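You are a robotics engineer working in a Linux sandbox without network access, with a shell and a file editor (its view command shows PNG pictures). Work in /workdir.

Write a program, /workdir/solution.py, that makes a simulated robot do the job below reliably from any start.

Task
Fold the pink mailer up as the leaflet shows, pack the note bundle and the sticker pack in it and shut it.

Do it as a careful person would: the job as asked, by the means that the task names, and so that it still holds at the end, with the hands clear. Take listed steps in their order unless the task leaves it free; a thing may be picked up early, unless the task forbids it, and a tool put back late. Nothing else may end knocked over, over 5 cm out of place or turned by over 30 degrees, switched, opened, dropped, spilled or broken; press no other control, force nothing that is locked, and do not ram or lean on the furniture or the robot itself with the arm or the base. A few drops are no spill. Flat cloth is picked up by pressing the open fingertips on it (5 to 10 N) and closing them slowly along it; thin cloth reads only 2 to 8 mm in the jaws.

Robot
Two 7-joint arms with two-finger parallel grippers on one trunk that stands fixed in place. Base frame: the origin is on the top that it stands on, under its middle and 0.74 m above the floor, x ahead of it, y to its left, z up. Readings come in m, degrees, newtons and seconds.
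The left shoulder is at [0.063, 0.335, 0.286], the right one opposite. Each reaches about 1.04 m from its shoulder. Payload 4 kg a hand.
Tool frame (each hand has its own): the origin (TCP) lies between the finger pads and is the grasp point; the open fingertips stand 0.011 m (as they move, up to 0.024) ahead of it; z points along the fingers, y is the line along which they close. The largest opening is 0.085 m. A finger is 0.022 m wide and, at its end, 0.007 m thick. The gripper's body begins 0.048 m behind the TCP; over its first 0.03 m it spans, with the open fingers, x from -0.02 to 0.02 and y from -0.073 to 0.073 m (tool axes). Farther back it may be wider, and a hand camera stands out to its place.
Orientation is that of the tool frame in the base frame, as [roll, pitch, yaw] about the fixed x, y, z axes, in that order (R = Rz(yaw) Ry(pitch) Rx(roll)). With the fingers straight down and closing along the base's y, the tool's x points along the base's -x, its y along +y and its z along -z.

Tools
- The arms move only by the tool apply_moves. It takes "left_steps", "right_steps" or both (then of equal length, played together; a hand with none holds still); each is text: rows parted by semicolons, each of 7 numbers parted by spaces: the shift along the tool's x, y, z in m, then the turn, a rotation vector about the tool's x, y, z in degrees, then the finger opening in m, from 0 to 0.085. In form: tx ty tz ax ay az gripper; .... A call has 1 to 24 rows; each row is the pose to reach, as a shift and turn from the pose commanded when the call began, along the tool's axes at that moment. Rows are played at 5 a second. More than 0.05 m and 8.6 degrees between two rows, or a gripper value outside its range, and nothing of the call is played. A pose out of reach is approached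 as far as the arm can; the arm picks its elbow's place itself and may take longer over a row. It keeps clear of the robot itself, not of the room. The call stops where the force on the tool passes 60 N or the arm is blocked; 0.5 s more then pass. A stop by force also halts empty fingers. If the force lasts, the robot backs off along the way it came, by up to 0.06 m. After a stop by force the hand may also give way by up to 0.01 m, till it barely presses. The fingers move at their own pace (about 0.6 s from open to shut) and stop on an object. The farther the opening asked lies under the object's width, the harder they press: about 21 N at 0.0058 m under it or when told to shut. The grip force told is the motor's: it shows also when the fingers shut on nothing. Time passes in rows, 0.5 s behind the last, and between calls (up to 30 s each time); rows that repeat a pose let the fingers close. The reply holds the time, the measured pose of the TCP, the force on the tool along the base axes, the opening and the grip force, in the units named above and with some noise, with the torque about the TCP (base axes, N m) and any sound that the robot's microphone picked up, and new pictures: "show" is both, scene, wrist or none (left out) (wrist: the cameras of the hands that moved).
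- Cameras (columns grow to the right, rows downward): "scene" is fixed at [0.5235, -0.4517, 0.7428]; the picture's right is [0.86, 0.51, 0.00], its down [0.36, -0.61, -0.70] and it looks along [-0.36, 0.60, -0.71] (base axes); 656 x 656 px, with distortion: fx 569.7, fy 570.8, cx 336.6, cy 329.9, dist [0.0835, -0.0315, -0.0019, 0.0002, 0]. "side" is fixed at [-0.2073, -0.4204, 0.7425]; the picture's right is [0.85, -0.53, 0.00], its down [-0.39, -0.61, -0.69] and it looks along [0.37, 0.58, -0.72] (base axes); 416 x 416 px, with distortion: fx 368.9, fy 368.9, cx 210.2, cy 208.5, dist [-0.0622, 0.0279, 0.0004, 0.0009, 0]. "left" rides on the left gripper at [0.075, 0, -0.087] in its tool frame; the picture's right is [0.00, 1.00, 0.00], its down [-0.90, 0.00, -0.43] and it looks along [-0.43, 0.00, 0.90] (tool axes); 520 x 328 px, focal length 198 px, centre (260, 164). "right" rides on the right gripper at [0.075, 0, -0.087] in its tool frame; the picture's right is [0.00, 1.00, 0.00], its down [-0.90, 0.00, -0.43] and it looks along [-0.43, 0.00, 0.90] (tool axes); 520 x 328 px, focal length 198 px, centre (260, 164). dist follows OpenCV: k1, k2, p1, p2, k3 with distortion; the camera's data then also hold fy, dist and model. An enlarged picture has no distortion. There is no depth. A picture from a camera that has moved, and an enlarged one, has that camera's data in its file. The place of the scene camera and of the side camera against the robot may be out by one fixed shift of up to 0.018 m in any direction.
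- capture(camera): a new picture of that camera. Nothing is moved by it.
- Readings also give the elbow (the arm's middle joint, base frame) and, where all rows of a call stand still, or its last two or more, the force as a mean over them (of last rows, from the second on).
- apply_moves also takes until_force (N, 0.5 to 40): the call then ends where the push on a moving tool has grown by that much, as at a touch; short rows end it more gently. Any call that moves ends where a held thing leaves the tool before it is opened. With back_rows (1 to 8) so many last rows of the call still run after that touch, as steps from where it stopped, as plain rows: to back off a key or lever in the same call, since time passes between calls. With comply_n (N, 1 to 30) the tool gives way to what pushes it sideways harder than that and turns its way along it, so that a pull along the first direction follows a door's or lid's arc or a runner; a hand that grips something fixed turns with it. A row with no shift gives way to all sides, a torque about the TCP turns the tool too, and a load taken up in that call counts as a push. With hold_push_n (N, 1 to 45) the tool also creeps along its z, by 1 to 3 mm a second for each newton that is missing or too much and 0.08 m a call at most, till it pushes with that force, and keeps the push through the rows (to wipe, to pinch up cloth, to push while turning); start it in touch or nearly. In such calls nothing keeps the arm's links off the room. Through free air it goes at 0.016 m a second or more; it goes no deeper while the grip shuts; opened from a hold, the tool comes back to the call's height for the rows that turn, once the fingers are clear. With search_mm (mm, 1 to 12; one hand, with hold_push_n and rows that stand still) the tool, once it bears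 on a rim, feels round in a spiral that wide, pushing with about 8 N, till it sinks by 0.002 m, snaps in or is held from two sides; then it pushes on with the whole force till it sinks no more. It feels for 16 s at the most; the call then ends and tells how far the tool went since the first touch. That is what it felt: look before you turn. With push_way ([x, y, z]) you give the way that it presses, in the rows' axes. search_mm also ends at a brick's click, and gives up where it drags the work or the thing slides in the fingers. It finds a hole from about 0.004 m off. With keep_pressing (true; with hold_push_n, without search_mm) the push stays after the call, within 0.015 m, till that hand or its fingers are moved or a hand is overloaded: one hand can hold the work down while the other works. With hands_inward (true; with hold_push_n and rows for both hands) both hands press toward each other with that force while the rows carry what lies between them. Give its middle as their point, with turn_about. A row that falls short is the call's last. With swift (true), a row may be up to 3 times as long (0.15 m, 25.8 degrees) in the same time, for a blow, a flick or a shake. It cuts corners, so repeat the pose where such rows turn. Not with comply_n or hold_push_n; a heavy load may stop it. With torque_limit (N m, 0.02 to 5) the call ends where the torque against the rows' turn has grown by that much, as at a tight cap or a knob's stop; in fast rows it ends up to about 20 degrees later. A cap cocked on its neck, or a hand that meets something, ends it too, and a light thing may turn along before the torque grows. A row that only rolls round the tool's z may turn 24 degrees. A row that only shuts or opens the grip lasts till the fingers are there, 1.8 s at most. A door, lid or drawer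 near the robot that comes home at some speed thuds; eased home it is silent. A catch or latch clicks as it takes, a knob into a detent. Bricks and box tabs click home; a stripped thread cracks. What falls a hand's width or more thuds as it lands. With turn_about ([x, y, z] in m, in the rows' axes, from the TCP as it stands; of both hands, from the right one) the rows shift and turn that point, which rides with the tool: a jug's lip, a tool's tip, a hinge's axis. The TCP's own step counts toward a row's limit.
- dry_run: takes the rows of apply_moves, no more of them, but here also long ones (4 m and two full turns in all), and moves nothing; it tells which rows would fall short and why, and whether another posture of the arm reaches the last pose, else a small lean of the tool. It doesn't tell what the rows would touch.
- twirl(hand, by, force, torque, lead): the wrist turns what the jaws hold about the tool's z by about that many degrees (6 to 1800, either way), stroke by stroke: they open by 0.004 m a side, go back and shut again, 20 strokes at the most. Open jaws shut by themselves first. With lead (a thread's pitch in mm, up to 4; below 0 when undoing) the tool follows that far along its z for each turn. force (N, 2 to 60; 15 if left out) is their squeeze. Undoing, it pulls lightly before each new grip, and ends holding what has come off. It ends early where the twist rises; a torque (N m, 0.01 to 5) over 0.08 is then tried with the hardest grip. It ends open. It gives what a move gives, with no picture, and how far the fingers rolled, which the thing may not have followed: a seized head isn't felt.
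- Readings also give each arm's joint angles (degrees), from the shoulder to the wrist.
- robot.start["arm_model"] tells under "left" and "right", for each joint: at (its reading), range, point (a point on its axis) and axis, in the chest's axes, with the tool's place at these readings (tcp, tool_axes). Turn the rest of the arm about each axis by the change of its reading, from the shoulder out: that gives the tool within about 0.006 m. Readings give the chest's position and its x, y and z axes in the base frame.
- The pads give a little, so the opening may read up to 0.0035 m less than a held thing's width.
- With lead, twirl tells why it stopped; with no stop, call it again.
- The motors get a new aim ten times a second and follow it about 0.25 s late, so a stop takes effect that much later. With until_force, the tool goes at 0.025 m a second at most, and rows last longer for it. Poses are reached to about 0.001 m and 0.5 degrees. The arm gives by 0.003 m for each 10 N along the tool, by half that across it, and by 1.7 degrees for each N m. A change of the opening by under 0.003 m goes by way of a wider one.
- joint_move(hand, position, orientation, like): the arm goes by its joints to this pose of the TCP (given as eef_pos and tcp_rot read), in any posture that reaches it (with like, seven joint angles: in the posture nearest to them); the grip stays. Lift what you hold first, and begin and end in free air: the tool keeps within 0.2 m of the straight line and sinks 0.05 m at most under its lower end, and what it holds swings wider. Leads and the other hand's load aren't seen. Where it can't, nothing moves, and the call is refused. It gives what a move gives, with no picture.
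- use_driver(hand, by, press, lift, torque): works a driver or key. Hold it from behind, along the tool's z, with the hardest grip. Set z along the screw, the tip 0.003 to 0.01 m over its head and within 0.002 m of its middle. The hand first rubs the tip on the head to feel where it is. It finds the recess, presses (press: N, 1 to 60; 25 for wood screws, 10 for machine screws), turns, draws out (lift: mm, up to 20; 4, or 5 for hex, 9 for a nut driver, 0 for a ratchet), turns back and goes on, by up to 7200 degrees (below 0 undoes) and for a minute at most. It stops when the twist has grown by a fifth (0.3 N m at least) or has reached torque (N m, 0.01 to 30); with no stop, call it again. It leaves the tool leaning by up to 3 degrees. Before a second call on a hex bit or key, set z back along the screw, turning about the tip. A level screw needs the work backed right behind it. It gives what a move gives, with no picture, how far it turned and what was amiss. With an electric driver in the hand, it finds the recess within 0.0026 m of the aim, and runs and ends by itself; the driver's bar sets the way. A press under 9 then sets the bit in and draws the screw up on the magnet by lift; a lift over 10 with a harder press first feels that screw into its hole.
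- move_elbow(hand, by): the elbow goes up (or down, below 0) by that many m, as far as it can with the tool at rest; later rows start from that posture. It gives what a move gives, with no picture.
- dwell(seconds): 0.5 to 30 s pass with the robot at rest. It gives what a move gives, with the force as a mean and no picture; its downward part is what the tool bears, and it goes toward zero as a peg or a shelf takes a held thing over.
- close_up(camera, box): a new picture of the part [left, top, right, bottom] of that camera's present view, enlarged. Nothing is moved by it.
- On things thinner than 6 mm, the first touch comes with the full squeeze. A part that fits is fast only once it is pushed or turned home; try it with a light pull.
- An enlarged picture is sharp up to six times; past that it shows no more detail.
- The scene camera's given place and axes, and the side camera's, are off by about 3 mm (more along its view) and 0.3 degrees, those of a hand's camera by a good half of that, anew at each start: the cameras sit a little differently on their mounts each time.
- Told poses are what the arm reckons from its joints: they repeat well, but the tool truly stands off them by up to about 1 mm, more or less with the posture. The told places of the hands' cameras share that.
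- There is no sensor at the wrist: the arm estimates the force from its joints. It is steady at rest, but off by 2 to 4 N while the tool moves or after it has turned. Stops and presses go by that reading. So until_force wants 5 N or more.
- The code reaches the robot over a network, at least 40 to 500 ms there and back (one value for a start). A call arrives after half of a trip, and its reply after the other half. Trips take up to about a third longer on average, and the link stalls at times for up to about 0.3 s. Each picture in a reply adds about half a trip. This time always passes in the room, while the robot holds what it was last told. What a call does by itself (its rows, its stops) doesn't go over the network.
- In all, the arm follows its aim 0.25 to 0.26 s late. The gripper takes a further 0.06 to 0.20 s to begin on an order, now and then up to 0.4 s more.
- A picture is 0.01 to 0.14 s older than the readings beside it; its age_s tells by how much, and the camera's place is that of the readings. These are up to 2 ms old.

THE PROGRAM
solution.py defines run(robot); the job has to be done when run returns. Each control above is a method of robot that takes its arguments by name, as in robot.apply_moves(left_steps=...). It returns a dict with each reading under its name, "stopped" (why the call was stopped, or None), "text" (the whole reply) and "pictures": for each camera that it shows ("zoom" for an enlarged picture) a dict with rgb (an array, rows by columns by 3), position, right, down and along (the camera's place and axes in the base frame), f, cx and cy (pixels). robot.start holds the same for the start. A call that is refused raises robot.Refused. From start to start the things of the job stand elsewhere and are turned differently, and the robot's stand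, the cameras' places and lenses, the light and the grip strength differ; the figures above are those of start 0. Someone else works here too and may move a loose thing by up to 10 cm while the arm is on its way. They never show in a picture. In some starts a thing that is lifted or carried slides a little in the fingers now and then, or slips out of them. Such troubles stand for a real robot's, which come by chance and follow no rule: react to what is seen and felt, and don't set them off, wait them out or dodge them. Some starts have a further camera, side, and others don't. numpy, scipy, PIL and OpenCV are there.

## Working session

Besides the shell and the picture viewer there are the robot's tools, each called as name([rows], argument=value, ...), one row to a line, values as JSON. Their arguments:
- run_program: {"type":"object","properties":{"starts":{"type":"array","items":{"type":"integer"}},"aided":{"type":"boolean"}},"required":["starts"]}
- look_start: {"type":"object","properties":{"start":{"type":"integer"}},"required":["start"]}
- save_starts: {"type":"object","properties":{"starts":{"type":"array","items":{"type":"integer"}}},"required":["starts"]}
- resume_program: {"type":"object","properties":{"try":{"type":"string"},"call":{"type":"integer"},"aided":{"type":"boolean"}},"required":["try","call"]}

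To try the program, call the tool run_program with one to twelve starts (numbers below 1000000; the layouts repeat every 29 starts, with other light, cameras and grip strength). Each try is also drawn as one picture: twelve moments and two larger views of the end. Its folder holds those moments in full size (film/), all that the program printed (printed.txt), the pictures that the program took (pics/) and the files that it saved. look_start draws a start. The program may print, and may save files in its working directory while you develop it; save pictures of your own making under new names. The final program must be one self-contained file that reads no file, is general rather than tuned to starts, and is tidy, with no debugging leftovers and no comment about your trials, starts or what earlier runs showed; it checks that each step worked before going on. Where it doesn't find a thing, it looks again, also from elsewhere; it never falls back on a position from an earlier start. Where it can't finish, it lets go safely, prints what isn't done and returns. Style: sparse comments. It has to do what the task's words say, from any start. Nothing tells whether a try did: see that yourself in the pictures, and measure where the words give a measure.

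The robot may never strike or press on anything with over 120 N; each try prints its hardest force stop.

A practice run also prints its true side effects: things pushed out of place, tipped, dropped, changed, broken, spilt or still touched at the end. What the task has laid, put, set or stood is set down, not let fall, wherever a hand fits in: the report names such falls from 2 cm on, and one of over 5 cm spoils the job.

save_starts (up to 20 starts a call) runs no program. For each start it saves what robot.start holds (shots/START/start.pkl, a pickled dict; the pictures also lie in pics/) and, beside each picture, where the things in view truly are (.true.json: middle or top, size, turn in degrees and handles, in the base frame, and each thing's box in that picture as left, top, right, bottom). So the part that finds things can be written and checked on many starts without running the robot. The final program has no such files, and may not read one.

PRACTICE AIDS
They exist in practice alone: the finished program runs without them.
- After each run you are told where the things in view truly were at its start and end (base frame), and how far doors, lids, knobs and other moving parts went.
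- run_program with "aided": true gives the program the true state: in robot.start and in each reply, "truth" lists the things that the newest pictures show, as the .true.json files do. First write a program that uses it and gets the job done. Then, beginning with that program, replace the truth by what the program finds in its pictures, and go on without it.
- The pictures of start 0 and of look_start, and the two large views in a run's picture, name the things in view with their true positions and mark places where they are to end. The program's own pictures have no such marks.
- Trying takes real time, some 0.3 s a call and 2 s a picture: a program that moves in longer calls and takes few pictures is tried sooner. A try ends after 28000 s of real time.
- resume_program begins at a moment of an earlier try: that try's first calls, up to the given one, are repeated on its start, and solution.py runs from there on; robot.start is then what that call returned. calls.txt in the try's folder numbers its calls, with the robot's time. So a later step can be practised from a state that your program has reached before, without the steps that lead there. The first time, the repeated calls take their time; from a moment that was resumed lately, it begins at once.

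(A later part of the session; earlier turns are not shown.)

```bash
cd /workdir && cat src/70_job*
```

```text
# ---------------------------------------------------------------- the job

TRIES = 6
ALL_TRIES = 45
BITES = (0, -1.5, 1.5, -2.5, 3, 0)
CREASE_TIME = 14
LIFT_SLIP = 0.6
LID = ['lid', 'flap', ('wing', 1), ('wing', -1)]


def side_wall(side):
    return {(name, side): 90 for name in ('outer', 'rim', 'inner', 'front ear', 'back ear')}


class Job(Tracker):
    def __init__(self, robot):
        super().__init__()
        self.robot = robot
        self.arms = Arms(robot)
        self.clicks = {1: [], -1: []}
        self.spurned = []
        self.left_lying = set()
        self.repeats = 0
        self.pressed_home = False

    def steps(self):
        """Each step's name, whether it is done, and the way to do it."""
        for name in ITEMS:
            yield 'find the ' + name, name not in self.missing(), partial(self.inspect, name)
            yield 'move the %s out of the way' % name, self.is_clear(name), partial(self.clear_away, name)
        yield 'turn the blank', self.frame.yaw > -40 or self.angle('front') > RAISED, self.turn_blank
        yield 'raise the front wall', self.angle('front') > RAISED, self.raise_front_wall
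        yield ('bring the back wall within reach', self.angle('back') > RAISED or self.frame.offset(BACK_SPOT) < 16,
               partial(self.carry_blank, BACK_SPOT, FLAT_LANE))
        yield 'raise the back wall', self.angle('back') > RAISED, self.raise_back_wall
        yield ('bring the mailer between the hands', self.gape() < 70 or self.frame.offset(WORK_SPOT) < 16,
               partial(self.carry_blank, WORK_SPOT, RAISED_LANE))
        for side, word in SIDES:
            yield 'fold in the %s ears' % word, self.ears_are_in(side), partial(self.fold_ears, side)
        for side, word in SIDES[::-1]:
            yield 'lock the %s side wall' % word, ('outer', side) in self.locked, partial(self.roll_side, side)
        for name in ITEMS:
            yield 'pack the ' + name, name in self.packed, partial(self.pack, name)
        yield 'lower the lid with its wings inside', self.lid_is_down(), self.lower_lid
        yield 'tuck in the flap', self.pressed_home and self.flap_is_in() and self.gape() < 9, self.tuck_flap

    def undone(self):
        if not self.frame:
            return [('find the flat mailer', self.survey)]
        return [(what, act) for what, done, act in self.steps() if not done]

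    def work(self):
        """Do the first step that is not seen to be done, till there is none."""
        tried = []
        while undone := self.undone():
            what, act = undone[0]
            self.repeats = self.repeats + 1 if what in tried[-1:] else 0
            if self.repeats == TRIES or len(tried) == ALL_TRIES:
                raise Stuck('could not ' + what)
            tried.append(what)
            self.attempt(what, act)

    def attempt(self, what, act):
        try:
            if act():
                return
        except Trouble as trouble:
            print('While trying to %s: %s.' % (what, trouble))
            self.let_go()
        if self.frame:
            self.inspect()
            self.note_locks()

    def is_erect(self):
        return all(('outer', side) in self.locked for side in (1, -1))

    def is_clear(self, name):
        if name not in self.items.keys() - self.left_lying or self.is_erect():
            return True
        return gap(item_balls(name, self.items[name]), sweep(self.frame, self.angles)) > (0 if self.angles else 0.004)

    def ears_are_in(self, side):
        front, back, outer = (self.angle((name, side)) for name in ('front ear', 'back ear', 'outer'))
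        return min(front, back) > 50 or outer > 30

    def lid_is_down(self):
        return self.gape() < 48 and min(self.angle(('wing', side)) for side in (1, -1)) > 55

    def flap_is_in(self):
        _, y, z = self.flap_edge()
        return y > -64 and z < 50 and self.lid_is_down()

    def note_locks(self):
        """A side wall is locked once it stays upright after both tabs clicked, or after being pressed home again."""
        for side, clicks in self.clicks.items():
            if self.angle(('outer', side)) < 78:
                clicks.clear()
            elif sum(clicks) >= 2 or len(clicks) >= 2:
                self.lock(side_wall(side))
        if self.is_erect():
            self.lock({'front': WALL_REST, 'back': WALL_REST})
        if self.lid_is_down():
            self.lock({('wing', side): 88 for side in (1, -1)})

    def obstacles(self, but=None):
        items = [item_balls(name, place) for name, place in self.items.items() if name != but]
        return [card_balls(self.frame, self.angles)] + items

    def travel(self, goals, floor=0.035, but=None):
        self.arms.travel(goals, self.obstacles(but) + [self.clutter] if self.frame else [], floor)

    def views(self):
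        body = np.vstack([fixtures(0.045, 16)] + [arm_balls(hand, self.arms.measured(hand)) for hand in HANDS])
        return [View(camera, self.robot.capture(camera=camera)['pictures'][camera], body, mount)
                for camera, mount in self.mounts.items()]

    def survey(self):
        views = []
        for poses in (*SURVEY, REST, AWAY):
            self.travel(poses, 0.2)
            views = views[-3:] + self.views()
            if len(views) > 3 and self.discover(views):
                return True
        raise Stuck('the flat mailer is nowhere to be seen')

    def inspect(self, wanted=None):
        """Look at the work, and from further places till the mailer and the wanted item are in sight."""
        views = []
        for poses in (REST, *SURVEY, AWAY, FAR):
            try:
                self.travel(poses, 0.08)
            except Trouble:
                self.let_go()
            views += self.views()
            if self.track(views) and wanted not in self.missing():
                return True
        raise Stuck('the %s is nowhere to be seen' % (wanted or 'mailer'))

    def confirm(self):
        """See that the mailer still lies where the step was planned."""
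        planned = self.frame
        self.track(self.views(), glimpse=True)
        if self.frame.offset(planned) > 8:
            raise Trouble('the mailer has moved')
        self.frame = planned

    def arrive(self, goals):
        self.travel(goals)
        self.confirm()

    def let_go(self):
        """Set down what is held and draw both hands back."""
        arms = self.arms
        arms.resync(HANDS)
        if arms.laden and arms.measured(arms.laden).width > 0.038:
            pose = arms.aim[arms.laden]
            with suppress(Trouble):
                arms.move({arms.laden: pose.raised(8 - pose.tip[2] / MM)}, step=8, until_force=10)
        arms.laden = None
        for hand in HANDS:
            pose = arms.measured(hand)
            if pose.tip[2] < 0.16:
                pose = pose.opened(min(85, pose.width / MM + 12))
                with suppress(Trouble):
                    arms.move({hand: [pose, pose, pose.backed(70)]}, step=15)

    def pin(self, hand, ready, hold, over=None):
        self.arrive({hand: ready, OTHER[hand]: over or hold.raised(12)})
        if over:
            self.arms.move({OTHER[hand]: hold.raised(12)}, step=20)
        self.arms.move({hand: ready, OTHER[hand]: hold.pressing(30)}, step=6)
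        self.check('pinned')
        if abs(self.arms.measured(OTHER[hand]).tip[2] - hold.tip[2] - 0.001) > 0.005:
            raise Trouble('the holding finger met something else than the card')
        self.arms.anchor(OTHER[hand], 36)

    def lift_edge(self, hand, path):
        """Each further try bites a little less or more into the edge."""
        bite = unit(path[1].p - path[0].p) * BITES[self.repeats] * MM
        self.arms.move({hand: [pose.shifted(bite) for pose in path]}, step=5)
        self.check('lift')

    def turn_blank(self):
        """Turn the flat blank between two fingertips, till its front wall is clear of the robot."""
        frames = glide(self.frame, FRONT_SPOT, FLAT_LANE)
        self.arrive({hand: peg(hand, self.frame, 7).raised(15) for hand in HANDS})
        self.arms.move({hand: [peg(hand, self.frame, 7), peg(hand, self.frame)] for hand in HANDS}, step=4)
        self.check('pegs')
        self.arms.move({hand: [peg(hand, frame) for frame in frames] for hand in HANDS}, step=6)
        self.check('turned')
        self.frame = FRONT_SPOT
        self.arms.move({hand: [peg(hand, FRONT_SPOT, 4), peg(hand, FRONT_SPOT, 4).raised(30)] for hand in HANDS})

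    def carry_blank(self, spot, lane):
        arms = self.arms
        hand, path = choose_carry(glide(self.frame, spot, lane))
        top = self.frame.at((0, -56.3 * cos(self.angle('front')), 0)) - self.frame.at((0, 0, 0))
        over = path[0].opened(36).shifted(0.7 * top)
        self.arrive({hand: over.raised(42), OTHER[hand]: AWAY[OTHER[hand]]})
        arms.move({hand: [over, path[0].opened(20), path[0]]}, step=25, hold=3)
        self.check('grip')
        if arms.measured(hand).width < 0.0008:
            raise Trouble('the fingers missed the front wall')
        arms.move({hand: path[1:]}, step=20)
        self.check('carried')
        self.frame = spot
        arms.grip({hand: 25})
        arms.move({hand: path[-1].opened(25).raised(45)})

    def raise_front_wall(self):
        arms = self.arms
        hand, hold, (ready, lift, under, fold, leave) = choose_front_wall(self.frame)
        self.pin(hand, ready, hold)
        self.expect({'front': 80, ('front ear', 1): -5, ('front ear', -1): -5})
        self.lift_edge(hand, lift)
        arms.move({hand: under}, step=20)
        arms.move({hand: fold})
        arms.wait(CREASE_TIME)
        self.check('over')
        arms.move({hand: leave})
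        arms.move({OTHER[hand]: hold.raised(25)})

    def raise_back_wall(self):
        arms = self.arms
        ready, lift, scoop, fold, leave = back_wall_paths(self.frame)
        over, hold = (self.frame.pose(tip, -90, (24, -16)) for tip in ((10, -4, 80), (0, -14, 2.5)))
        self.pin('left', ready, hold, over)
        self.expect({'back': 82, 'lid': -22, 'flap': 16, 'front': 82, ('back ear', 1): -5, ('back ear', -1): -5})
        self.lift_edge('left', lift)
        arms.move({'left': scoop}, step=20, hold=15)
        self.check('scoop')
        arms.move({'left': fold[:7]}, step=15)
        self.check('behind')
        arms.move({'left': fold[7:]}, step=15)
        arms.wait(CREASE_TIME)
        self.check('over')
        arms.move({'left': leave[:-2]}, step=5)
        arms.move({'left': leave[-2:]}, step=20)
        arms.move({'right': [hold.raised(12), over]}, step=20)

    def fold_ears(self, side):
        arms, hand = self.arms, HANDS[side < 0]
        hold = base_hold(self.frame, side)
        ready, fold, leave = front_ear_paths(self.frame, side)
        self.pin(hand, ready, hold)
        self.expect({('front ear', side): 78, ('back ear', side): 78})
        arms.move({hand: fold}, hold=15)
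        self.check('ear')
        arms.move({hand: leave}, step=8)
        behind, fold, leave = back_ear_paths(self.frame, side)
        arms.move({hand: behind}, step=25)
        arms.move({hand: fold}, step=15, hold=15)
        self.check('ear')
        arms.move({hand: leave}, step=8)
        arms.move({OTHER[hand]: hold.raised(25)})

    def roll_side(self, side):
        arms, hand = self.arms, HANDS[side < 0]
        hold = base_hold(self.frame, side)
        ready, lift, under, roll, _ = side_wall_paths(self.frame, side)
        strokes = squaring_path(self.frame, side)
        raised = self.angle(('outer', side)) > 30
        self.pin(hand, roll[2] if raised else strokes[0], hold)
        if not raised:
            arms.move({hand: strokes}, step=10)
            self.check('squared')
            if self.angle(('inner', side)) + self.angle(('outer', side)) < 15:
                arms.move({hand: [ready.raised(60), ready]})
                self.expect({('inner', side): 28})
                self.lift_edge(hand, lift)
                self.frame = self.frame.within(-side * LIFT_SLIP, 0, 0)
            arms.move({hand: under[0].raised(30)}, step=20)
            self.confirm()
            if self.angle(('inner', side)) + self.angle(('outer', side)) < 15:
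                raise Trouble('its edge did not come up')
        _, _, under, roll, over = side_wall_paths(self.frame, side)
        self.expect(side_wall(side))
        arms.move({hand: roll[2:] if raised else under + roll}, step=10)
        arms.move({hand: over}, step=6)
        self.check('roll')
        presses, leave = latch_paths(self.frame, side)
        arms.clicks = 0
        if not self.locked:
            arms.move({OTHER[hand]: ear_hold_path(self.frame, side)}, step=10)
            self.check('earhold')
        for poised, pressed in presses:
            arms.move({hand: poised}, step=8, hold=3)
            arms.move({hand: pressed}, step=4, hold=3)
            self.check('latch')
            if arms.clicks >= 2:
                break
        arms.move({hand: leave}, step=15)
        self.clicks[side].append(arms.clicks)
        arms.move({OTHER[hand]: arms.aim[OTHER[hand]].raised(33)})

    def choose_grasp(self, name, turns, targets, clearance):
        """The best grasp with an ample way to its target, else the best with a passable one, else None."""
        around, passable = np.vstack(self.obstacles(name)), None
        for grasp in grasps(name, self.items[name], turns, targets, around[around[:, 2] > 0.004], self.clutter):
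            if all(rows_between(grasp.pick, pose, 0.02) > 1 for pose in self.spurned):
                obstacles = [FIXTURES, around, arm_balls(OTHER[grasp.hand], grasp.wait), self.clutter]
                ends = grasp.pick.raised(25), grasp.put.raised(clearance)
                lack, _ = self.arms.route(grasp.hand, *ends, obstacles, 0.035, laden=True)
                if lack < 0.004:
                    return grasp
                if lack < 0.007:
                    passable = passable or grasp
        return passable

    def move_item(self, name, grasp, clearance):
        def check_hold():
            if abs(arms.measured(hand).width / MM - width) > 4.5:
                raise Trouble('it is not in the fingers')

        arms, planned = self.arms, self.items[name]
        hand, width, pick, put, wait = grasp
        self.handled = name
        try:
            self.arrive({hand: pick.opened(80).backed(50), OTHER[hand]: wait})
            place = self.items.get(name)
            if not place or place.offset(planned, 0) > 10 or abs(wrap(2 * (place.yaw - planned.yaw))) > 16:
                raise Trouble('it has moved')
            pick = pick.shifted((place.x - planned.x, place.y - planned.y, 0))
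            descent = [pick.opened(width + 24).backed(25), pick.opened(width + 20)]
            if arms.move({hand: descent}, step=10, until_force=10):
                raise OutOfReach('the hand met something on its way down')
        except OutOfReach:
            self.spurned.append(grasp.pick)
            raise
        self.handled = name
        arms.grip({hand: width - 14}, hold=2)
        self.check('gripped')
        check_hold()
        arms.laden = hand
        arms.move({hand: pick.opened(width - 14).raised(25)}, step=8)
        check_hold()
        self.travel({hand: put.opened(width - 14).raised(clearance)}, but=name)
        self.check('carried')
        check_hold()
        if arms.move({hand: put.opened(width - 14).raised(-1)}, step=5, until_force=12):
            if arms.aim[hand].p[2] - put.p[2] > 0.012:
                arms.move({hand: put.opened(width - 14).raised(clearance)}, step=10)
                self.travel({hand: pick.opened(width - 14).raised(25)}, but=name)
                raise Trouble('it met something on the way down')
        self.check('down')
        arms.laden = None
        arms.grip({hand: width + 7}, hold=2)
        self.items[name] = Frame(*put.tip[:2], heading(put.R[:, 0]) + 90 * (width != ITEMS[name][1]))
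        arms.move({hand: put.opened(width + 7).backed(clearance + 10)}, step=12)

    def slide_out(self, name, around):
        place = self.items[name]
        hand, touch, shift = choose_slide(name, place, self.bareness, np.vstack([around, self.clutter]))
        self.travel({hand: touch.backed(50), OTHER[hand]: FAR[OTHER[hand]]})
        self.handled = name
        self.arms.move({hand: [touch.backed(6), touch.pressing(10), touch.pressing(10).shifted(shift)]}, step=6)
        self.check('slid')
        self.items[name] = Frame(*(place[:2] + shift[:2]), place.yaw)
        self.arms.move({hand: touch.shifted(shift).raised(40)}, step=15)

    def clear_away(self, name):
        place, others = self.items[name], np.vstack(self.obstacles(name))
        others = others[others[:, 2] > 0.004]
        busy, targets = sweep(self.frame, self.angles), []
        for x, y in product(np.arange(0.14, 0.33, 0.02), np.arange(-0.46, 0.47, 0.02)):
            if abs(y) > 0.22 and gap(np.array([[x, y, 0, 0.045]]), np.vstack([busy, others])) > 0:
                for yaw in range(0, 180, 30):
                    spot = Frame(x, y, yaw)
                    balls, bare = item_balls(name, spot), self.bareness(name, spot)
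                    if gap(balls, busy) > 0.016 and gap(balls, others) > 0.025 and bare > 0.85:
                        cost = np.hypot(x - place.x, y - place.y) / 2 + 8 * (1 - bare)
                        targets += [(spot.within(0, 0, turn), 0, 0, others, cost) for turn in (0, 180)]
        grasp = self.choose_grasp(name, (0, 90, 180, 270), sorted(targets, key=lambda target: target[-1]), 28)
        if grasp:
            self.move_item(name, grasp, 28)
        elif self.is_erect() or self.repeats < 2:
            self.slide_out(name, others)
        else:
            self.left_lying.add(name)

    def pack(self, name):
        lid = card_balls(self.frame, self.angles, LID)
        free_halves = [half for half in (1, -1) if all(half * place.x <= 0 for place in self.packed.values())]
        targets = [(self.frame.within(half * 33, 25.5 - ITEMS[name][0] / 4, turn * 90), half * turn * 12, THICK, lid, 0)
                   for half, turn in product(free_halves, (1, -1))]
        grasp = self.choose_grasp(name, (0, 180), targets, 78)
        if grasp:
            self.move_item(name, grasp, 78)
        else:
            self.clear_away(name)

    def lower_lid(self):
        def both(*stages):
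            return {hand: [wing_grip(frame.within(0, 20 * np.clip((82 - stage[0]) / 38, 0, 1), 0), SIGN[hand], *stage)
                           for stage in stages] for hand in HANDS}

        def leave_wing(hand):
            arms.grip({hand: 28})
            out = arms.aim[hand].shifted(0.039 * unit(0.3 * Z - arms.aim[hand].R[:, 2]))
            arms.move({hand: [out, out.shifted(Y * 0.075 * SIGN[hand])]}, step=20)

        arms, frame, gape = self.arms, self.frame, self.gape()
        self.arrive({hand: poses[0].raised(45) for hand, poses in both((gape, 0, 64, -8)).items()})
        # Bowing the hands rights the lid gently; shutting the fingers on it aslant would jerk the items under the flap.
        loose = 2 + 24 * abs(sin(gape - 82))
        bow = [(gape, 0, loose, -8), (74, 0, loose, 9 - gape / 2), (79, 0, loose, -7)]
        arms.move(both((gape, 0, 64, -8), (gape, 0, 24, -8)))
        self.check('astride')
        arms.move(both(*np.linspace(*bow[:2], 8), *np.linspace(*bow[1:], 8), (79, 0, 0, -7)), step=8, hold=2)
        self.check('upright')
        if min(arms.measured(hand).width for hand in HANDS) < 0.0008:
            raise Trouble('the fingers missed a wing')
        arms.move(both(*[(82, wing, 0) for wing in range(8, 97, 8)], *[(g, 92, 0) for g in np.linspace(80, 44, 8)]))
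        self.check('lowered')
        self.frame = frame.within(0, 20, 0)
        self.expect({'lid': 48, 'flap': 16, ('wing', 1): 88, ('wing', -1): 88})
        hold, press = lid_paths(self.frame)
        leave_wing('right')
        self.travel({'right': hold[0]})
        arms.move({'right': hold}, step=8)
        self.check('top')
        leave_wing('left')
        self.check('out')
        arms.move({'right': press}, step=6, hold=15)
        self.check('pressed')
        self.angles['lid'] = 82
        arms.move({'right': press[-1].raised(40)}, step=10)

    def tuck_flap(self):
        arms, hold = self.arms, rim_hold(self.frame)
        self.pin('right', flap_crease_paths(self.frame, 0)[0], hold)
        if self.angle('flap') < 42:
            _, push, leave = flap_crease_paths(self.frame, self.flap_edge()[2])
            self.expect({'lid': 53, 'flap': 60})
            arms.move({'right': push}, step=5, hold=12)
            self.check('creased')
            arms.move({'right': leave}, step=6)
            self.arrive({'right': tuck_paths(self.frame, 42, 60)[0][0].raised(30)})
            if self.angle('flap') < 42:
                raise Trouble('the flap did not take a crease')
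        fold, shut = tuck_paths(self.frame, self.gape(), self.angle('flap'))
        tuck = shut if self.flap_is_in() else fold + shut
        self.travel({'right': tuck[0].raised(30)})
        self.expect({'lid': 91, 'flap': 88})
        arms.move({'right': tuck}, step=5, hold=15)
        self.check('shut')
        self.pressed_home = np.linalg.norm(arms.measured('right').p - tuck[-1].p) < 0.005
        arms.move({'right': tuck[-1].raised(40), 'left': hold.raised(30)}, step=10)


def run(robot):
    job = Job(robot)
    try:
        job.work()
        print('The mailer is folded, packed and shut.')
    except Exception as reason:
        job.let_go()
        print('Stopped: %s. Not done: %s.' % (reason, '; '.join(what for what, _ in job.undone())))
```

```bash
cd /workdir && cat src/65_choose.py && sed -n 1,404p src/50_sight.py
```

```text
# ---------------------------------------------------------------- choosing hands and places

def best_of(choices):
    choices = list(choices)
    if not choices:
        raise Trouble('no hand has room for it')
    return max(choices, key=lambda choice: choice[0])


def choose_front_wall(frame):
    """The hand that lifts the front wall, the other one's hold on the base, and the lifting paths."""
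    wall = np.vstack([card_balls(frame, {'front': a}, ['front']) for a in (110, 125, 142, 160)])
    pushes = []
    for hand, across, sideways, outward in product(HANDS, (-25, 25, -55, 55), (0, -10, 10, -20, 20), (30, 15, 0)):
        paths = front_wall_paths(frame, across, sideways, outward)
        key = [paths[0], *paths[3][::3]]
        cost = abs(sideways) / 50 + abs(across) / 200 - outward / 200 + 3 * sprawl(key)
        pushes.append((comfort(hand, key) - cost, hand, across, paths, key))
    best = (-np.inf,)
    for merit, hand, across, paths, key in sorted(pushes, key=lambda push: -push[0]):
        pusher = np.vstack([arm_balls(hand, pose) for pose in key])
        for x, azimuth, lx, ly in product((0.3, 1), range(0, 360, 30), (0, -15, 15), (0, 10, 20, 30)):
            lean = np.hypot(lx, ly)
            if merit + 1 - lean / 100 > best[0]:
                hold = frame.pose((x * across, 24, THICK + 6 * sin(lean)), azimuth, (lx, ly))
                balls = arm_balls(OTHER[hand], hold)
                ease = min(comfort(OTHER[hand], [hold]), gap(balls, pusher) / 0.04, gap(balls, wall) / 0.008)
                crossing = max(0, SIGN[hand] * (hold.backed(200).p[1] - key[-1].backed(200).p[1]))
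                best = best_of([best, (merit + ease - lean / 100 - 5 * crossing, hand, hold, paths)])
    return best[1:]


def choose_carry(frames):
    """The hand that leads the blank through these frames by its front wall, and its path."""
    grips = []
    for hand, x, azimuth, lean in product(HANDS, (-30, 30, -60, 60), (0, 180), (0, -12, 12, -24, 24)):
        path = [frame.pose((x, -56.8, 26), azimuth, (lean, 0)) for frame in frames]
        grips.append((comfort(hand, [path[0].opened(36)] + path[::2]) - abs(lean) / 100 - abs(x) / 500, hand, path))
    return best_of(grips)[1:]


def sweep(frame, angles):
    """Balls that cover the table wherever the blank and the fingers have yet to pass."""
    balls = []
    fingers = [WORK_SPOT.at([(side * x, y, 10) for side in (1, -1) for x, y in ((215, 0), (160, 100), (125, -90))])]
    if angles.get('front', 0) < RAISED:
        fingers.append((frame if frame.yaw > -40 else FRONT_SPOT).at([(x, -130, 10) for x in (-55, 0, 55)]))
    if angles.get('back', 0) < RAISED:
        fingers.append(BACK_SPOT.at([(0, 285, 10)]))
        balls, frame = [card_balls(at, {})[::2] for at in glide(frame, BACK_SPOT, FLAT_LANE)], BACK_SPOT
    balls += [card_balls(at, {'back': 90, 'front': 90})[::2] for at in glide(frame, WORK_SPOT, RAISED_LANE)]
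    return np.vstack(balls + [balls_at(points, 0.018) for points in fingers])


def grasps(name, place, turns, targets, around, clutter):
    """Ways to move an item, best first; the hand may be turned against it by any of turns.

    A target is a place, the lean across it, its floor's height, what stands around it and a cost.
    """
    def ease(hand, pose, near):
        opened = pose.opened(pose.width / MM + 24)
        balls = hand_balls(opened)
        room = min(comfort(hand, [opened, opened.backed(50)]), gap(balls, near) / 0.012,
                   gap(arm_balls(hand, pose), waiting[hand][-1][1]) / 0.03)
        crowding = (cdist(balls[:, :3], clutter[:, :3]) < balls[:, 3:] + clutter[:, 3]).any(1).sum() ** 0.5
        return room - 3 * sprawl([opened]) - 0.8 * crowding if room > -0.7 else -np.inf

    waiting = {OTHER[hand]: [(spot[hand], arm_balls(hand, spot[hand])) for spot in (AWAY, FAR)] for hand in HANDS}
    picks, ways = [], []
    for hand, along, turn in product(HANDS, (0, 12, -12, 21, -21, 30, -30), turns):
        width = ITEMS[name][turn % 180 == 0]
        if width < 65:
            poses = [(item_grip(place.within(0, 0, turn), width, along, across), abs(across) / 25)
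                     for across in (0, -5, 5, -9, 9)]
            merit, pick = best_of((ease(hand, pose, around) - cost, pose) for pose, cost in poses)
            picks.append((merit - abs(along) / 100, hand, along, turn, width, pick))
    least = min(best_of(picks)[0], 0) - 1
    for merit, hand, along, turn, width, pick in picks:
        best = (-1.0,)
        for target, across, floor, near, cost in targets if merit > least else ():
            if 1 - cost > best[0]:
                put = item_grip(target.within(0, 0, turn % 180), width, along, across, floor)
                best = best_of([best, (ease(hand, put, near) - cost - rows_between(pick, put, 1) / 200, put)])
        if len(best) > 1:
            ways.append((merit + best[0] + min(merit, best[0]) - width / 100, hand, width, pick, best[1]))
    for _, hand, width, pick, put in sorted(ways, key=lambda way: -way[0]):
        arm = np.vstack([arm_balls(hand, pose) for pose in (pick.raised(50), put.raised(50))])
        _, wait = best_of((min(gap(arm, balls), 0.05), pose) for pose, balls in waiting[hand])
        yield Grasp(hand, width, pick, put, wait)


def choose_slide(name, place, bareness, around):
    """The hand, the fingertip's pose on a hemmed-in item's top and the shift that draws it to a freer spot."""
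    def freedom(shift):
        spots = [Frame(*(place[:2] + part * shift[:2]), place.yaw) for part in (0, 0.3, 0.6, 1)]
        gaps = [gap(item_balls(name, spot), np.vstack([FIXTURES, around])) for spot in spots]
        return min(gaps[-1], 0.08) - 3 * (gaps[0] - min(gaps)) + 0.1 * bareness(name, spots[-1])

    shift = max((0.08 * rot(Z, way)[0] for way in range(0, 360, 15)), key=freedom)
    reach = min((np.array(ITEMS[name]) / 2 - 8) / (np.abs(unit(shift) @ rot(Z, place.yaw))[:2] + 1e-6))
    touches = []
    for hand, part, lean, turn in product(HANDS, (0.4, 1), (0, 12, 24, 36), range(0, 360, 90)):
        edge = 6.5 if turn % 180 else PAD
        tip = (part * reach - edge * cos(lean), 0, ITEM_HEIGHT + edge * sin(lean))
        touch = Frame(*place[:2], heading(shift)).pose(tip, turn, (lean, 0))
        path = [touch, touch.shifted(shift)]
        room = min(comfort(hand, path), gap(hand_balls(touch), around) / 0.012,
                   gap(arm_balls(hand, path[1]), arm_balls(OTHER[hand], FAR[OTHER[hand]])) / 0.03)
        touches.append((room - 3 * sprawl(path) - lean / 200 - part / 5, hand, touch, shift))
    return best_of(touches)[1:]


# ---------------------------------------------------------------- seeing

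CELL = 3
GRID = np.stack(np.mgrid[-150:510:CELL, -600:600:CELL, :1], -1)[:, :, 0] * MM
FRINGE = {'pink': 0.55, 'white': 0.4, 'blue': 0.0, 'ochre': 0.0}
MOUNT_DOUBT = {'left': (1.7, 0.17), 'right': (1.7, 0.17), 'scene': (10, 0.35)}


def sample(image, pixels):
    if not pixels.size:
        return np.zeros(pixels.shape[:-1])
    places = np.clip(pixels, -9, 9999).astype(np.float32).reshape(len(pixels), -1, 2)
    return cv2.remap(image.astype(np.float32), places, None, cv2.INTER_LINEAR).reshape(pixels.shape[:-1])


def remounted(position, axes, mount):
    return position + axes @ mount[:3] * MM, axes @ cv2.Rodrigues(np.radians(mount[3:]))[0]


def balanced(rgb):
    """A picture's channels without the warm or cool cast that the green table shows nearby; highlights have none."""
    r, g, b = cv2.split(cv2.GaussianBlur(rgb, (0, 0), 0.6) + 8)
    warmth = np.log(r / b)
    table = ((r * b < 0.8 * g * g) & (np.abs(warmth) < 0.35) & (g > 50)).astype(np.float32)
    total, weight = (cv2.GaussianBlur(image, (0, 0), 30) + 0.1 * image.mean() for image in (warmth * table, table))
    cast = np.exp(total / (weight + 1e-4) * np.clip((263 - g) / 200, 0, 0.45))
    return r / cast, g, b * cast


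class View:
    """A picture sorted into colours, with the parts that the robot hides left out."""

    def __init__(self, camera, picture, body, mount):
        self.camera = camera
        self.shape = picture['rgb'].shape[:2]
        self.focal = np.array([picture['f'], picture.get('fy', picture['f'])])
        self.centre = np.array([picture['cx'], picture['cy']]) - 0.5
        self.told = np.array(picture['position']), np.array([picture[axis] for axis in ('right', 'down', 'along')]).T
        self.seat(mount)
        rgb = picture['rgb'].astype(np.float32)
        if picture.get('dist') is not None:
            lens, distortion = np.vstack([np.c_[np.diag(self.focal), self.centre], Z]), np.array(picture['dist'])
            maps = cv2.initUndistortRectifyMap(lens, distortion, None, lens, self.shape[::-1], cv2.CV_32FC1)
            rgb = cv2.remap(rgb, *maps, cv2.INTER_LINEAR, borderMode=cv2.BORDER_REPLICATE)
        r, g, b = balanced(rgb)
        red, blue = np.log(r / g), np.log(b / g)
        green = (red < -0.07) & (blue < -0.06)
        pink = (red > np.interp(r, (150, 245), (0.15, 0.02))) & (blue > -0.06 - 0.2 * red) & (r > g + 4 + 8 * (r < 80))
        self.clear = ~self._behind(body) | green & (red < -0.12) & (g > 75) | pink & (red > 0.18) & (r > 120)
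        self.colours = {
            'pink': pink, 'ground': green | pink, 'table': green & (g > 50),
            'card': np.select([pink, g < 36, green], [1, 0, -1], -0.4),
            'white': (np.abs(red) < 0.1) & (np.abs(blue) < 0.13) & (g > 85) & ~green,
            'blue': (blue > 0.1) & (red < -0.03), 'ochre': (red > 0) & (blue < -0.13)}
        self.glare = (np.minimum(r, b) > 185) & (blue > -0.03) & (red < 0.03)
        self.contrast = {'pink': r - g, 'blue': b - np.maximum(r, g), 'white': np.minimum(r, g) - 2 * np.abs(r - g),
                         'ochre': 100 * (red - blue)}

    def shows(self, colour):
        """Where this colour would be seen; the sticker pack's film may glare."""
        return self.clear & ~self.glare if colour == 'blue' else self.clear

    def seat(self, mount):
        self.position, self.axes = remounted(*self.told, mount)

    def hide(self, faces):
        if faces:
            self.clear = self.clear & (self.silhouette(faces) == 0)

    def _behind(self, balls):
        height, width = self.shape
        pixels = np.stack(np.meshgrid(np.arange(1.5, width, 4), np.arange(1.5, height, 4)), -1)
        rays = np.dstack([(pixels - self.centre) / self.focal, np.ones(pixels.shape[:2])])
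        to = (balls[:, :3] - self.position) @ self.axes
        squared = (to ** 2).sum(1) - (balls[:, 3] + 0.004) ** 2
        hit = rays @ to[squared > 0].T > np.sqrt(squared[squared > 0]) * np.linalg.norm(rays, axis=2, keepdims=True)
        palm = (pixels[..., 1] > 0.9 * height) & (self.camera in HANDS)
        return cv2.resize((hit.any(2) | palm).astype(np.float32), (width, height)) > 0.1

    def project(self, points, mount=np.zeros(6)):
        """The points' pixels, and how many pixels a mm spans there (0 behind the camera)."""
        position, axes = remounted(self.position, self.axes, mount)
        local = (points - position) @ axes
        depth = np.maximum(local[..., 2:], 0.015)
        return local[..., :2] / depth * self.focal + self.centre, (self.focal[0] * MM / depth * (depth > 0.015))[..., 0]

    def silhouette(self, faces):
        mask = np.zeros(self.shape, np.uint8)
        pixels, scale = self.project(np.vstack(faces))
        cuts = np.cumsum([len(face) for face in faces[:-1]])
        for corners, ahead in zip(np.split(np.round(pixels * 8).astype(np.int32), cuts), np.split(scale > 0, cuts)):
            if ahead.sum() > 2:
                cv2.fillPoly(mask, [corners[ahead]], 1, shift=3)
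        return mask

    def outline(self, faces, colour):
        """The numbers of those of the faces' points that show on their outline, and the outward normals there."""
        pixels, scale = self.project(np.vstack(faces))
        ahead, behind = (self.project(np.vstack([np.roll(face, step, 0) for face in faces]))[0] for step in (1, -1))
        normals = (ahead - behind)[:, ::-1] * (1, -1)
        normals /= np.linalg.norm(normals, axis=1, keepdims=True) + 1e-9
        mask = self.silhouette(faces)
        way = sample(mask, pixels - 2.5 * normals) - sample(mask, pixels + 2.5 * normals)
        shown = np.minimum(sample(self.shows(colour), pixels - 2.5 * normals), sample(self.clear, pixels + 6 * normals))
        numbers = np.flatnonzero((np.abs(way) > 0.8) & (scale > 0) & (shown > 0.5))
        return numbers, (normals * np.sign(way)[:, None])[numbers]

    def edges(self, faces, colour, reach):
        """Those points of the outline that have the colour's edge within reach (mm), their normals and that edge."""
        numbers, normals = self.outline(faces, colour)
        points = np.vstack(faces)[numbers]
        pixels, scale = self.project(points)
        fringe = FRINGE[colour] * (1 + scale * (points[:, 2] < 0.005))[:, None] * normals
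        along = np.linspace(-1, 1, 41)
        line = pixels[:, None] + normals[:, None] * ((1.5 + reach * scale)[:, None] * along)[..., None]

        def at(image, shift):
            return sample(image, line + (fringe + shift * normals)[:, None])

        drop = at(self.contrast[colour], -1) - at(self.contrast[colour], 1)
        ends = np.minimum(at(self.colours[colour], -2.5), at(self.clear & ~self.colours[colour], 2.5)) > 0.5
        peak = (drop >= np.roll(drop, 1, 1)) & (drop >= np.roll(drop, -1, 1)) & (np.abs(along) < 1) & (drop > 10)
        merit = ends * peak * drop * (1 - 0.6 * along ** 2)
        found = np.flatnonzero(merit.max(1) > 0)
        return numbers[found], normals[found], line[found, merit[found].argmax(1)]


def fit(views, model, guess, doubt, mount_doubt=0.3):
    """Move a model's coloured faces onto the colours' edges; gives its values and how far each camera seems off."""
    size = len(guess)
    start = np.r_[guess, np.zeros(6 * len(MOUNT_DOUBT))]
    doubt = np.r_[doubt, mount_doubt * np.repeat(list(MOUNT_DOUBT.values()), 3)]

    def unpack(x):
        values = start + x * doubt
        return values[:size], dict(zip(MOUNT_DOUBT, values[size:].reshape(-1, 6)))

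    def errors(x):
        values, mounts = unpack(x)
        points, result = {colour: np.vstack(faces) for colour, faces in model(values).items()}, []
        for view, colour, found, normals, targets in edges:
            pixels, scale = view.project(points[colour][found], mounts[view.camera])
            result.append(((pixels - targets) * normals).sum(1) / np.hypot(0.6, scale))
        return np.concatenate(result)

    x = np.zeros(len(start))
    for reach in (14, 10, 7, 4, 3, 2):
        edges = [(view, colour, *view.edges(faces, colour, reach))
                 for colour, faces in model(unpack(x)[0]).items() for view in views]
        error = errors(x)
        slopes = np.array([errors(x + 0.002 * step) - error for step in np.eye(len(x))]).T / 0.002
        change = np.zeros(len(x))
        for _ in range(4):
            weighted = slopes.T / (reach ** 2 / 4 + (error + slopes @ change) ** 2)
            change = -np.linalg.solve(weighted @ slopes + np.eye(len(x)), weighted @ error + x)
        x += change
    return unpack(x)


def from_above(views, colour, height, unseen=0.0):
    """How much of a colour the views show over each cell of the table at this height (mm), and which cells show."""
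    total, weight = np.zeros((2, *GRID.shape[:2]))
    for view in views:
        pixels, scale = view.project(GRID + Z * height * MM)
        total += scale ** 2 * sample(view.colours[colour] * view.shows(colour), pixels)
        weight += scale ** 2 * sample(view.shows(colour), pixels)
    return ((total + 0.005 * unseen) / (weight + 0.005)).astype(np.float32), weight > 0.02


def cells(points):
    index = np.round((points[:, :2] - GRID[0, 0, :2]) / (CELL * MM)).astype(int)
    return tuple(np.clip(index, 0, np.array(GRID.shape[:2]) - 1).T)


def around(place, radius):
    return np.linalg.norm(GRID[..., :2] - place[:2], axis=2) < radius


def scan(views, pattern, yaws, bonus=0, unseen=0.0):
    """The place where a pattern, a list of colours with their points, fits best, and how well (up to 1)."""
    def by_height(points):
        return [points[points[:, 2] // 12 == level] for level in np.unique(points[:, 2] // 12)]

    def agreement(image, points, count):
        offsets = np.round(points @ rot(Z, yaw).T / CELL).astype(int)[:, :2]
        half = np.abs(offsets).max(0)
        kernel = np.zeros(2 * half + 1, np.float32)
        np.add.at(kernel, tuple((offsets + half).T), 1 / count)
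        return cv2.filter2D(image, -1, kernel, borderType=cv2.BORDER_CONSTANT)

    layers = [[(from_above(views, colour, layer[:, 2].mean(), unseen)[0], layer, len(points))
               for layer in by_height(points)] for colour, points in pattern]
    places = []
    for yaw in yaws:
        parts = [sum(agreement(*layer) for layer in part) for part in layers]
        merit = (np.mean(parts, 0) + np.min(parts, 0)) / 2 + bonus
        places.append((merit.max(), Frame(*GRID[np.unravel_index(merit.argmax(), merit.shape)][:2], yaw)))
    return max(places)


def patch(x0, x1, y0, y1):
    return np.array(list(product(np.linspace(x0, x1, 7), np.linspace(y0, y1, 7), [ITEM_HEIGHT])))


def item_model(name, place):
    if name == 'note bundle':
        return {'white': block_faces(ITEMS[name], place), 'ochre': block_faces(BAND, place)[:3]}
    return {'blue': block_faces(ITEMS[name], place)}


def item_pattern(name):
    x, y = np.array(ITEMS[name]) / 2
    rim = ('ground', np.vstack([patch(-x, x, s * (y + 5), s * (y + 12)) for s in (1, -1)]
                               + [patch(s * (x + 5), s * (x + 12), -y, y) for s in (1, -1)]))
    if name == 'note bundle':
        return [*(('white', patch(s * 17, s * 40, -21, 21)) for s in (1, -1)), ('ochre', patch(-9, 9, -21, 21)), rim]
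    return [*(('blue', patch(s * 12, s * 28, -20, 20)) for s in (1, -1)), rim]


def find_item(views, name, likely=None):
    """The item's place, or None; a poorer match will do near its likely place, or from many views."""
    merit, rough = scan(views, item_pattern(name), range(0, 180, 10), 0.15 * around(likely, 0.04) if likely else 0, 0.4)
    fits = [Frame(*fit(views, lambda v: item_model(name, Frame(*v)), rough.within(0, 0, turn), (0.008, 0.008, 15))[0])
            for turn in (0, 45, 90, 135)]
    share, place = max((support(views, item_model(name, at)) - (at.offset(rough, 0) / 40) ** 2, at) for at in fits)
    return place if merit + 0.4 * share > 0.94 - 0.008 * len(views) else None


def may_lie_at(views, name, place):
    """Whether the views show hardly any table or card at this place, as far as they show it at all."""
    top = cells(place.at(np.vstack([points for _, points in item_pattern(name)[:-1]])))
    ground, shown = (layer[top].sum() for layer in from_above(views, 'ground', ITEM_HEIGHT))
    return ground < 0.3 * (shown + 30)


def cover(views, frame, angles, colour='card'):
    """The area (square mm, summed over the views) of a colour within this mailer's outline."""
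    faces, total = card_faces(frame, angles), 0.0
    for view in views:
        span = max(np.linalg.norm(view.position - frame.at((0, 0, 0))), 0.15) / MM / view.focal[0]
        total += span ** 2 * view.colours[colour][(view.silhouette(faces) > 0) & view.clear].sum()
    return total


def support(views, model):
    """The share of a model's outlines that lies on the edges of their colours."""
    found, sought = np.sum([(len(view.edges(faces, colour, 1.5)[0]), len(view.outline(faces, colour)[0]))
                            for colour, faces in model.items() for view in views], 0)
    return found / (sought + 10)


def mailer_model(frame, angles):
    return {'pink': card_faces(frame, angles)}


def fit_mailer(views, frame, angles, doubts, mount_doubt=0.3):
    def unpack(values):
        return Frame(*values[:3]), {**angles, **dict(zip(doubts, values[3:]))}

    guess, doubt = [*frame, *(angles.get(name, 0) for name in doubts)], [0.02, 0.02, 8, *doubts.values()]
    values, mounts = fit(views, lambda v: mailer_model(*unpack(v)), guess, doubt, mount_doubt)
    return (*unpack(values), mounts)


def settle(views, frame, angles, doubts):
    """Fit the mailer, try the doubtful creases all through their range, and fit it again."""
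    frame = fit_mailer(views, frame, angles, doubts)[0]
    angles, guess = dict(angles), angles
    for name in 2 * [name for name in PANELS if doubts.get(name, 0) > 10]:
        def merit(angle):
            return cover(views, frame, {**angles, name: angle}) - 25 * min(abs(angle - guess.get(name, 0)), 25)

        angles[name] = max([guess.get(name, 0), *range(-48 if name == 'lid' else 0, 105, 8)], key=merit)
    frame, angles, _ = fit_mailer(views, frame, angles, doubts)
    return cover(views, frame, angles), frame, angles


def find_mailer(views, angles, yaws, bonus=0):
    return scan(views, [('card', card_balls(TABLE, angles)[:, :3] / MM)], yaws, bonus)[1]


def calibrate(views, frame):
    """How each camera truly sits on its mount, from where the views show the flat blank."""
    mounts = {camera: np.zeros(6) for camera in MOUNT_DOUBT}
    fixed = [view for view in views if view.camera == 'scene']
    shift = (frame.at((0, 0, 0)) - find_mailer(fixed, {}, [frame.yaw]).at((0, 0, 0))) / MM
    if np.linalg.norm(shift) < 60:
        mounts['scene'][:2] = (shift @ fixed[0].axes)[:2]
    for view in fixed:
        view.seat(mounts['scene'])
    return {camera: mounts[camera] + mount for camera, mount in fit_mailer(views, frame, {}, {}, 1)[2].items()}


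class Tracker:
    """Where the mailer and the items are, and how far each crease is folded."""

    def __init__(self):
        self.mounts = {camera: np.zeros(6) for camera in MOUNT_DOUBT}
        self.frame = None
        self.angles = {}
        self.before = {}
        self.locked = set()
        self.items = {}
        self.handled = None
        self.packed = {}
        self.bare = None
        self.clutter = None

    def angle(self, name):
        return self.angles.get(name, 0.0)

    def gape(self):
        return 180 - self.angle('back') - self.angle('lid')

    def flap_edge(self):
        return on_panel(placements(self.angles)['flap'], (0, 272.5))

    def missing(self):
        return [name for name in ITEMS if name not in self.items and name not in self.packed]

    def expect(self, angles):
        """Note where some creases should now stand; the next look weighs that against where they stood before."""
        self.before = {**{name: self.angle(name) for name in angles}, **self.before}
        self.angles.update(angles)

    def lock(self, angles):
        self.angles.update(angles)
        self.locked.update(angles)

    def bareness(self, name, spot):
        x, y = np.array(ITEMS[name]) / 2 + (3, 14)
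        return self.bare[cells(spot.at(patch(-x, x, -y, y)))].mean()

    def discover(self, views):
        """Find the flat blank, set the cameras by it and map the table."""
        near = [view for view in views if view.camera != 'scene']
        frame = fit_mailer(near, find_mailer(near, {}, range(-180, 180, 5)), {}, {}, 1)[0]
        if support(near, mailer_model(frame, {})) < 0.58:
            return False
        self.frame, self.mounts = frame, calibrate(views, frame)
        for view in views:
            view.seat(self.mounts[view.camera])
        self.track(views)
        self._map_table(views)
        return True

    def _map_table(self, views):
        """Note where the table is bare; where it is not, beyond either arm, other things may stand."""
        bare = (from_above(views, 'ground', 0)[0] > 0.6).astype(np.uint8)
        loose = [(card_balls(self.frame, {}), 3)] + [(item_balls(*item), 11) for item in self.items.items()]
        for balls, radius in loose:
            for row, column in zip(*cells(balls)):
                cv2.circle(bare, (int(column), int(row)), radius, 1, -1)
        bare = cv2.medianBlur(bare, 3)
        self.bare = cv2.erode(bare, np.ones((7, 7)))
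        taken = GRID[::6, ::6][(self.bare.any(0) & (cv2.dilate(bare, np.ones((7, 7))) == 0))[::6, ::6]]
        beyond = (np.abs(taken[:, 1]) > 0.41) & (np.abs(taken[:, 0] - 0.12) < 0.18)
        self.clutter = balls_at(taken[beyond] + Z * 0.07, 0.02)

    def track(self, views, glimpse=False):
        """Bring the mailer and the items up to date; tells whether the mailer was seen.

        In a glimpse past the hands, a thing counts as gone only if bare table shows where it lay.
        """
        seen = self._track_mailer(views, glimpse)
        self._track_items([copy(view) for view in views], glimpse)
        self.handled = None
        return seen

    def _track_mailer(self, views, glimpse):
        def settled(places):
            fits = [settle(views, place, angles, doubts) for place, angles in zip(places, states)]
            return best_of((area - 800 * rank, frame, angles) for rank, (area, frame, angles) in enumerate(fits))

        doubts = {name: 20 if name in self.before else 3 for name in self.angles if name not in self.locked}
        states = [self.angles] + [{**self.angles, **self.before}] * bool(self.before)
        best = settled([self.frame] * 2)
        if support(views, mailer_model(*best[1:])) < 0.72:
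            yaws = self.frame.yaw + np.linspace(-1, 1, 45) * (70 if self.locked else 130)
            elsewhere = [find_mailer(views, angles, yaws, around(self.frame, 0.22)) for angles in states]
            best = best_of([best, settled(elsewhere)])
        _, frame, angles = best
        bared = cover(views, self.frame, angles, 'table') - cover(views, frame, angles, 'table')
        unproven = glimpse and frame.offset(self.frame) > 8 and bared < 300
        if unproven or support(views, mailer_model(frame, angles)) < 0.45:
            return False
        self.frame, self.angles, self.before = frame, angles, {}
        return True

    def _track_items(self, views, glimpse):
        tall = [face[face[:, 2] > 0.019] for face in card_faces(self.frame, self.angles)]
        for view in views:
            view.hide([face for face in tall if len(face) > 2])
        for name in ITEMS.keys() - self.packed:
            place = self.items.pop(name, None)
            stays = place and may_lie_at(views, name, place)
            if name == self.handled or not stays:
                place = find_item(views, name, place) or (place if glimpse and stays else None)
            if place and self.locked and (abs(self.frame.local(item_balls(name, place)[:, :3])) < (78, 52, 20)).all():
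                self.packed[name] = Frame(*self.frame.local((*place[:2], 0))[:2], place.yaw - self.frame.yaw)
            elif place:
                self.items[name] = place
```

```bash
cd /workdir && ls; ls -d */084* 2>/dev/null; cat tmp/sum.sh; cat tmp/lg.sh; cat mk.sh final.sh; cat exp/a1.py
```

```text
exp
final.sh
log.txt
mk.sh
old
pics
runs
shots
solution.py
src
src_bak_0330
src_bak_0620
src_bak_0915
start0
tmp
runs/084_start200
runs/084_start201
runs/084_start202
runs/084_start203
runs/084_start204
runs/084_start205
runs/084_start206
runs/084_start207
runs/084_start208
runs/084_start209
#!/bin/bash
# one line of steps per try, plus troubles
for R in /workdir/runs/$1*; do echo "## $(basename $R): $(grep '^==' $R/log.txt | sed -E 's/ t[0-9]+$//; s/== //; s/ the / /g; s/([a-z]{1,3})[a-z]*/\1/g' | awk '{printf "%s%s ",$1,toupper(substr($2,1,1))}') latches $(grep -c ' latch ' $R/log.txt)"; grep -E 'While|Stuck|DONE|Trace|Error|UNSEEN|LOST|thud|tilt' $R/log.txt | sed -E 's/\[ +/[/g; s/  +/ /g' | cut -c1-${W:-170} | uniq | head -${N:-8}; done
#!/bin/bash
# lg.sh runprefix [grep pattern]
for R in /workdir/runs/$1*; do echo "## $(basename $R)"; cat $R/log.txt | sed -E 's/ w0.0//g; s/ w85.[0-9]//g; s/ z1 t0//; s/\[ +/[/g; s/  +/ /g; /LOOK/s/ l\[.*\] \(/ (/; s/; the commanded pose is now the measured one//' | grep -E "${2:-.}" | cut -c1-${W:-230}; done
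#!/bin/bash
cd /workdir; cat src/[0-8]*.py src/dev.py "$@" > solution.py
#!/bin/bash
cd /workdir; python3 - <<'P'
import glob,re
s='\n\n\n'.join(open(f).read().strip('\n') for f in sorted(glob.glob('src/[0-8]*.py')))+'\n'
s=re.sub(r'\n *self\.check\(.*\)','',s)
open('solution.py','w').write(s)
P
def main(j):
    try: j.work(); log('DONE')
    except Stuck as e: j.let_go(); log('Stuck',e)
    j.check('end')
```

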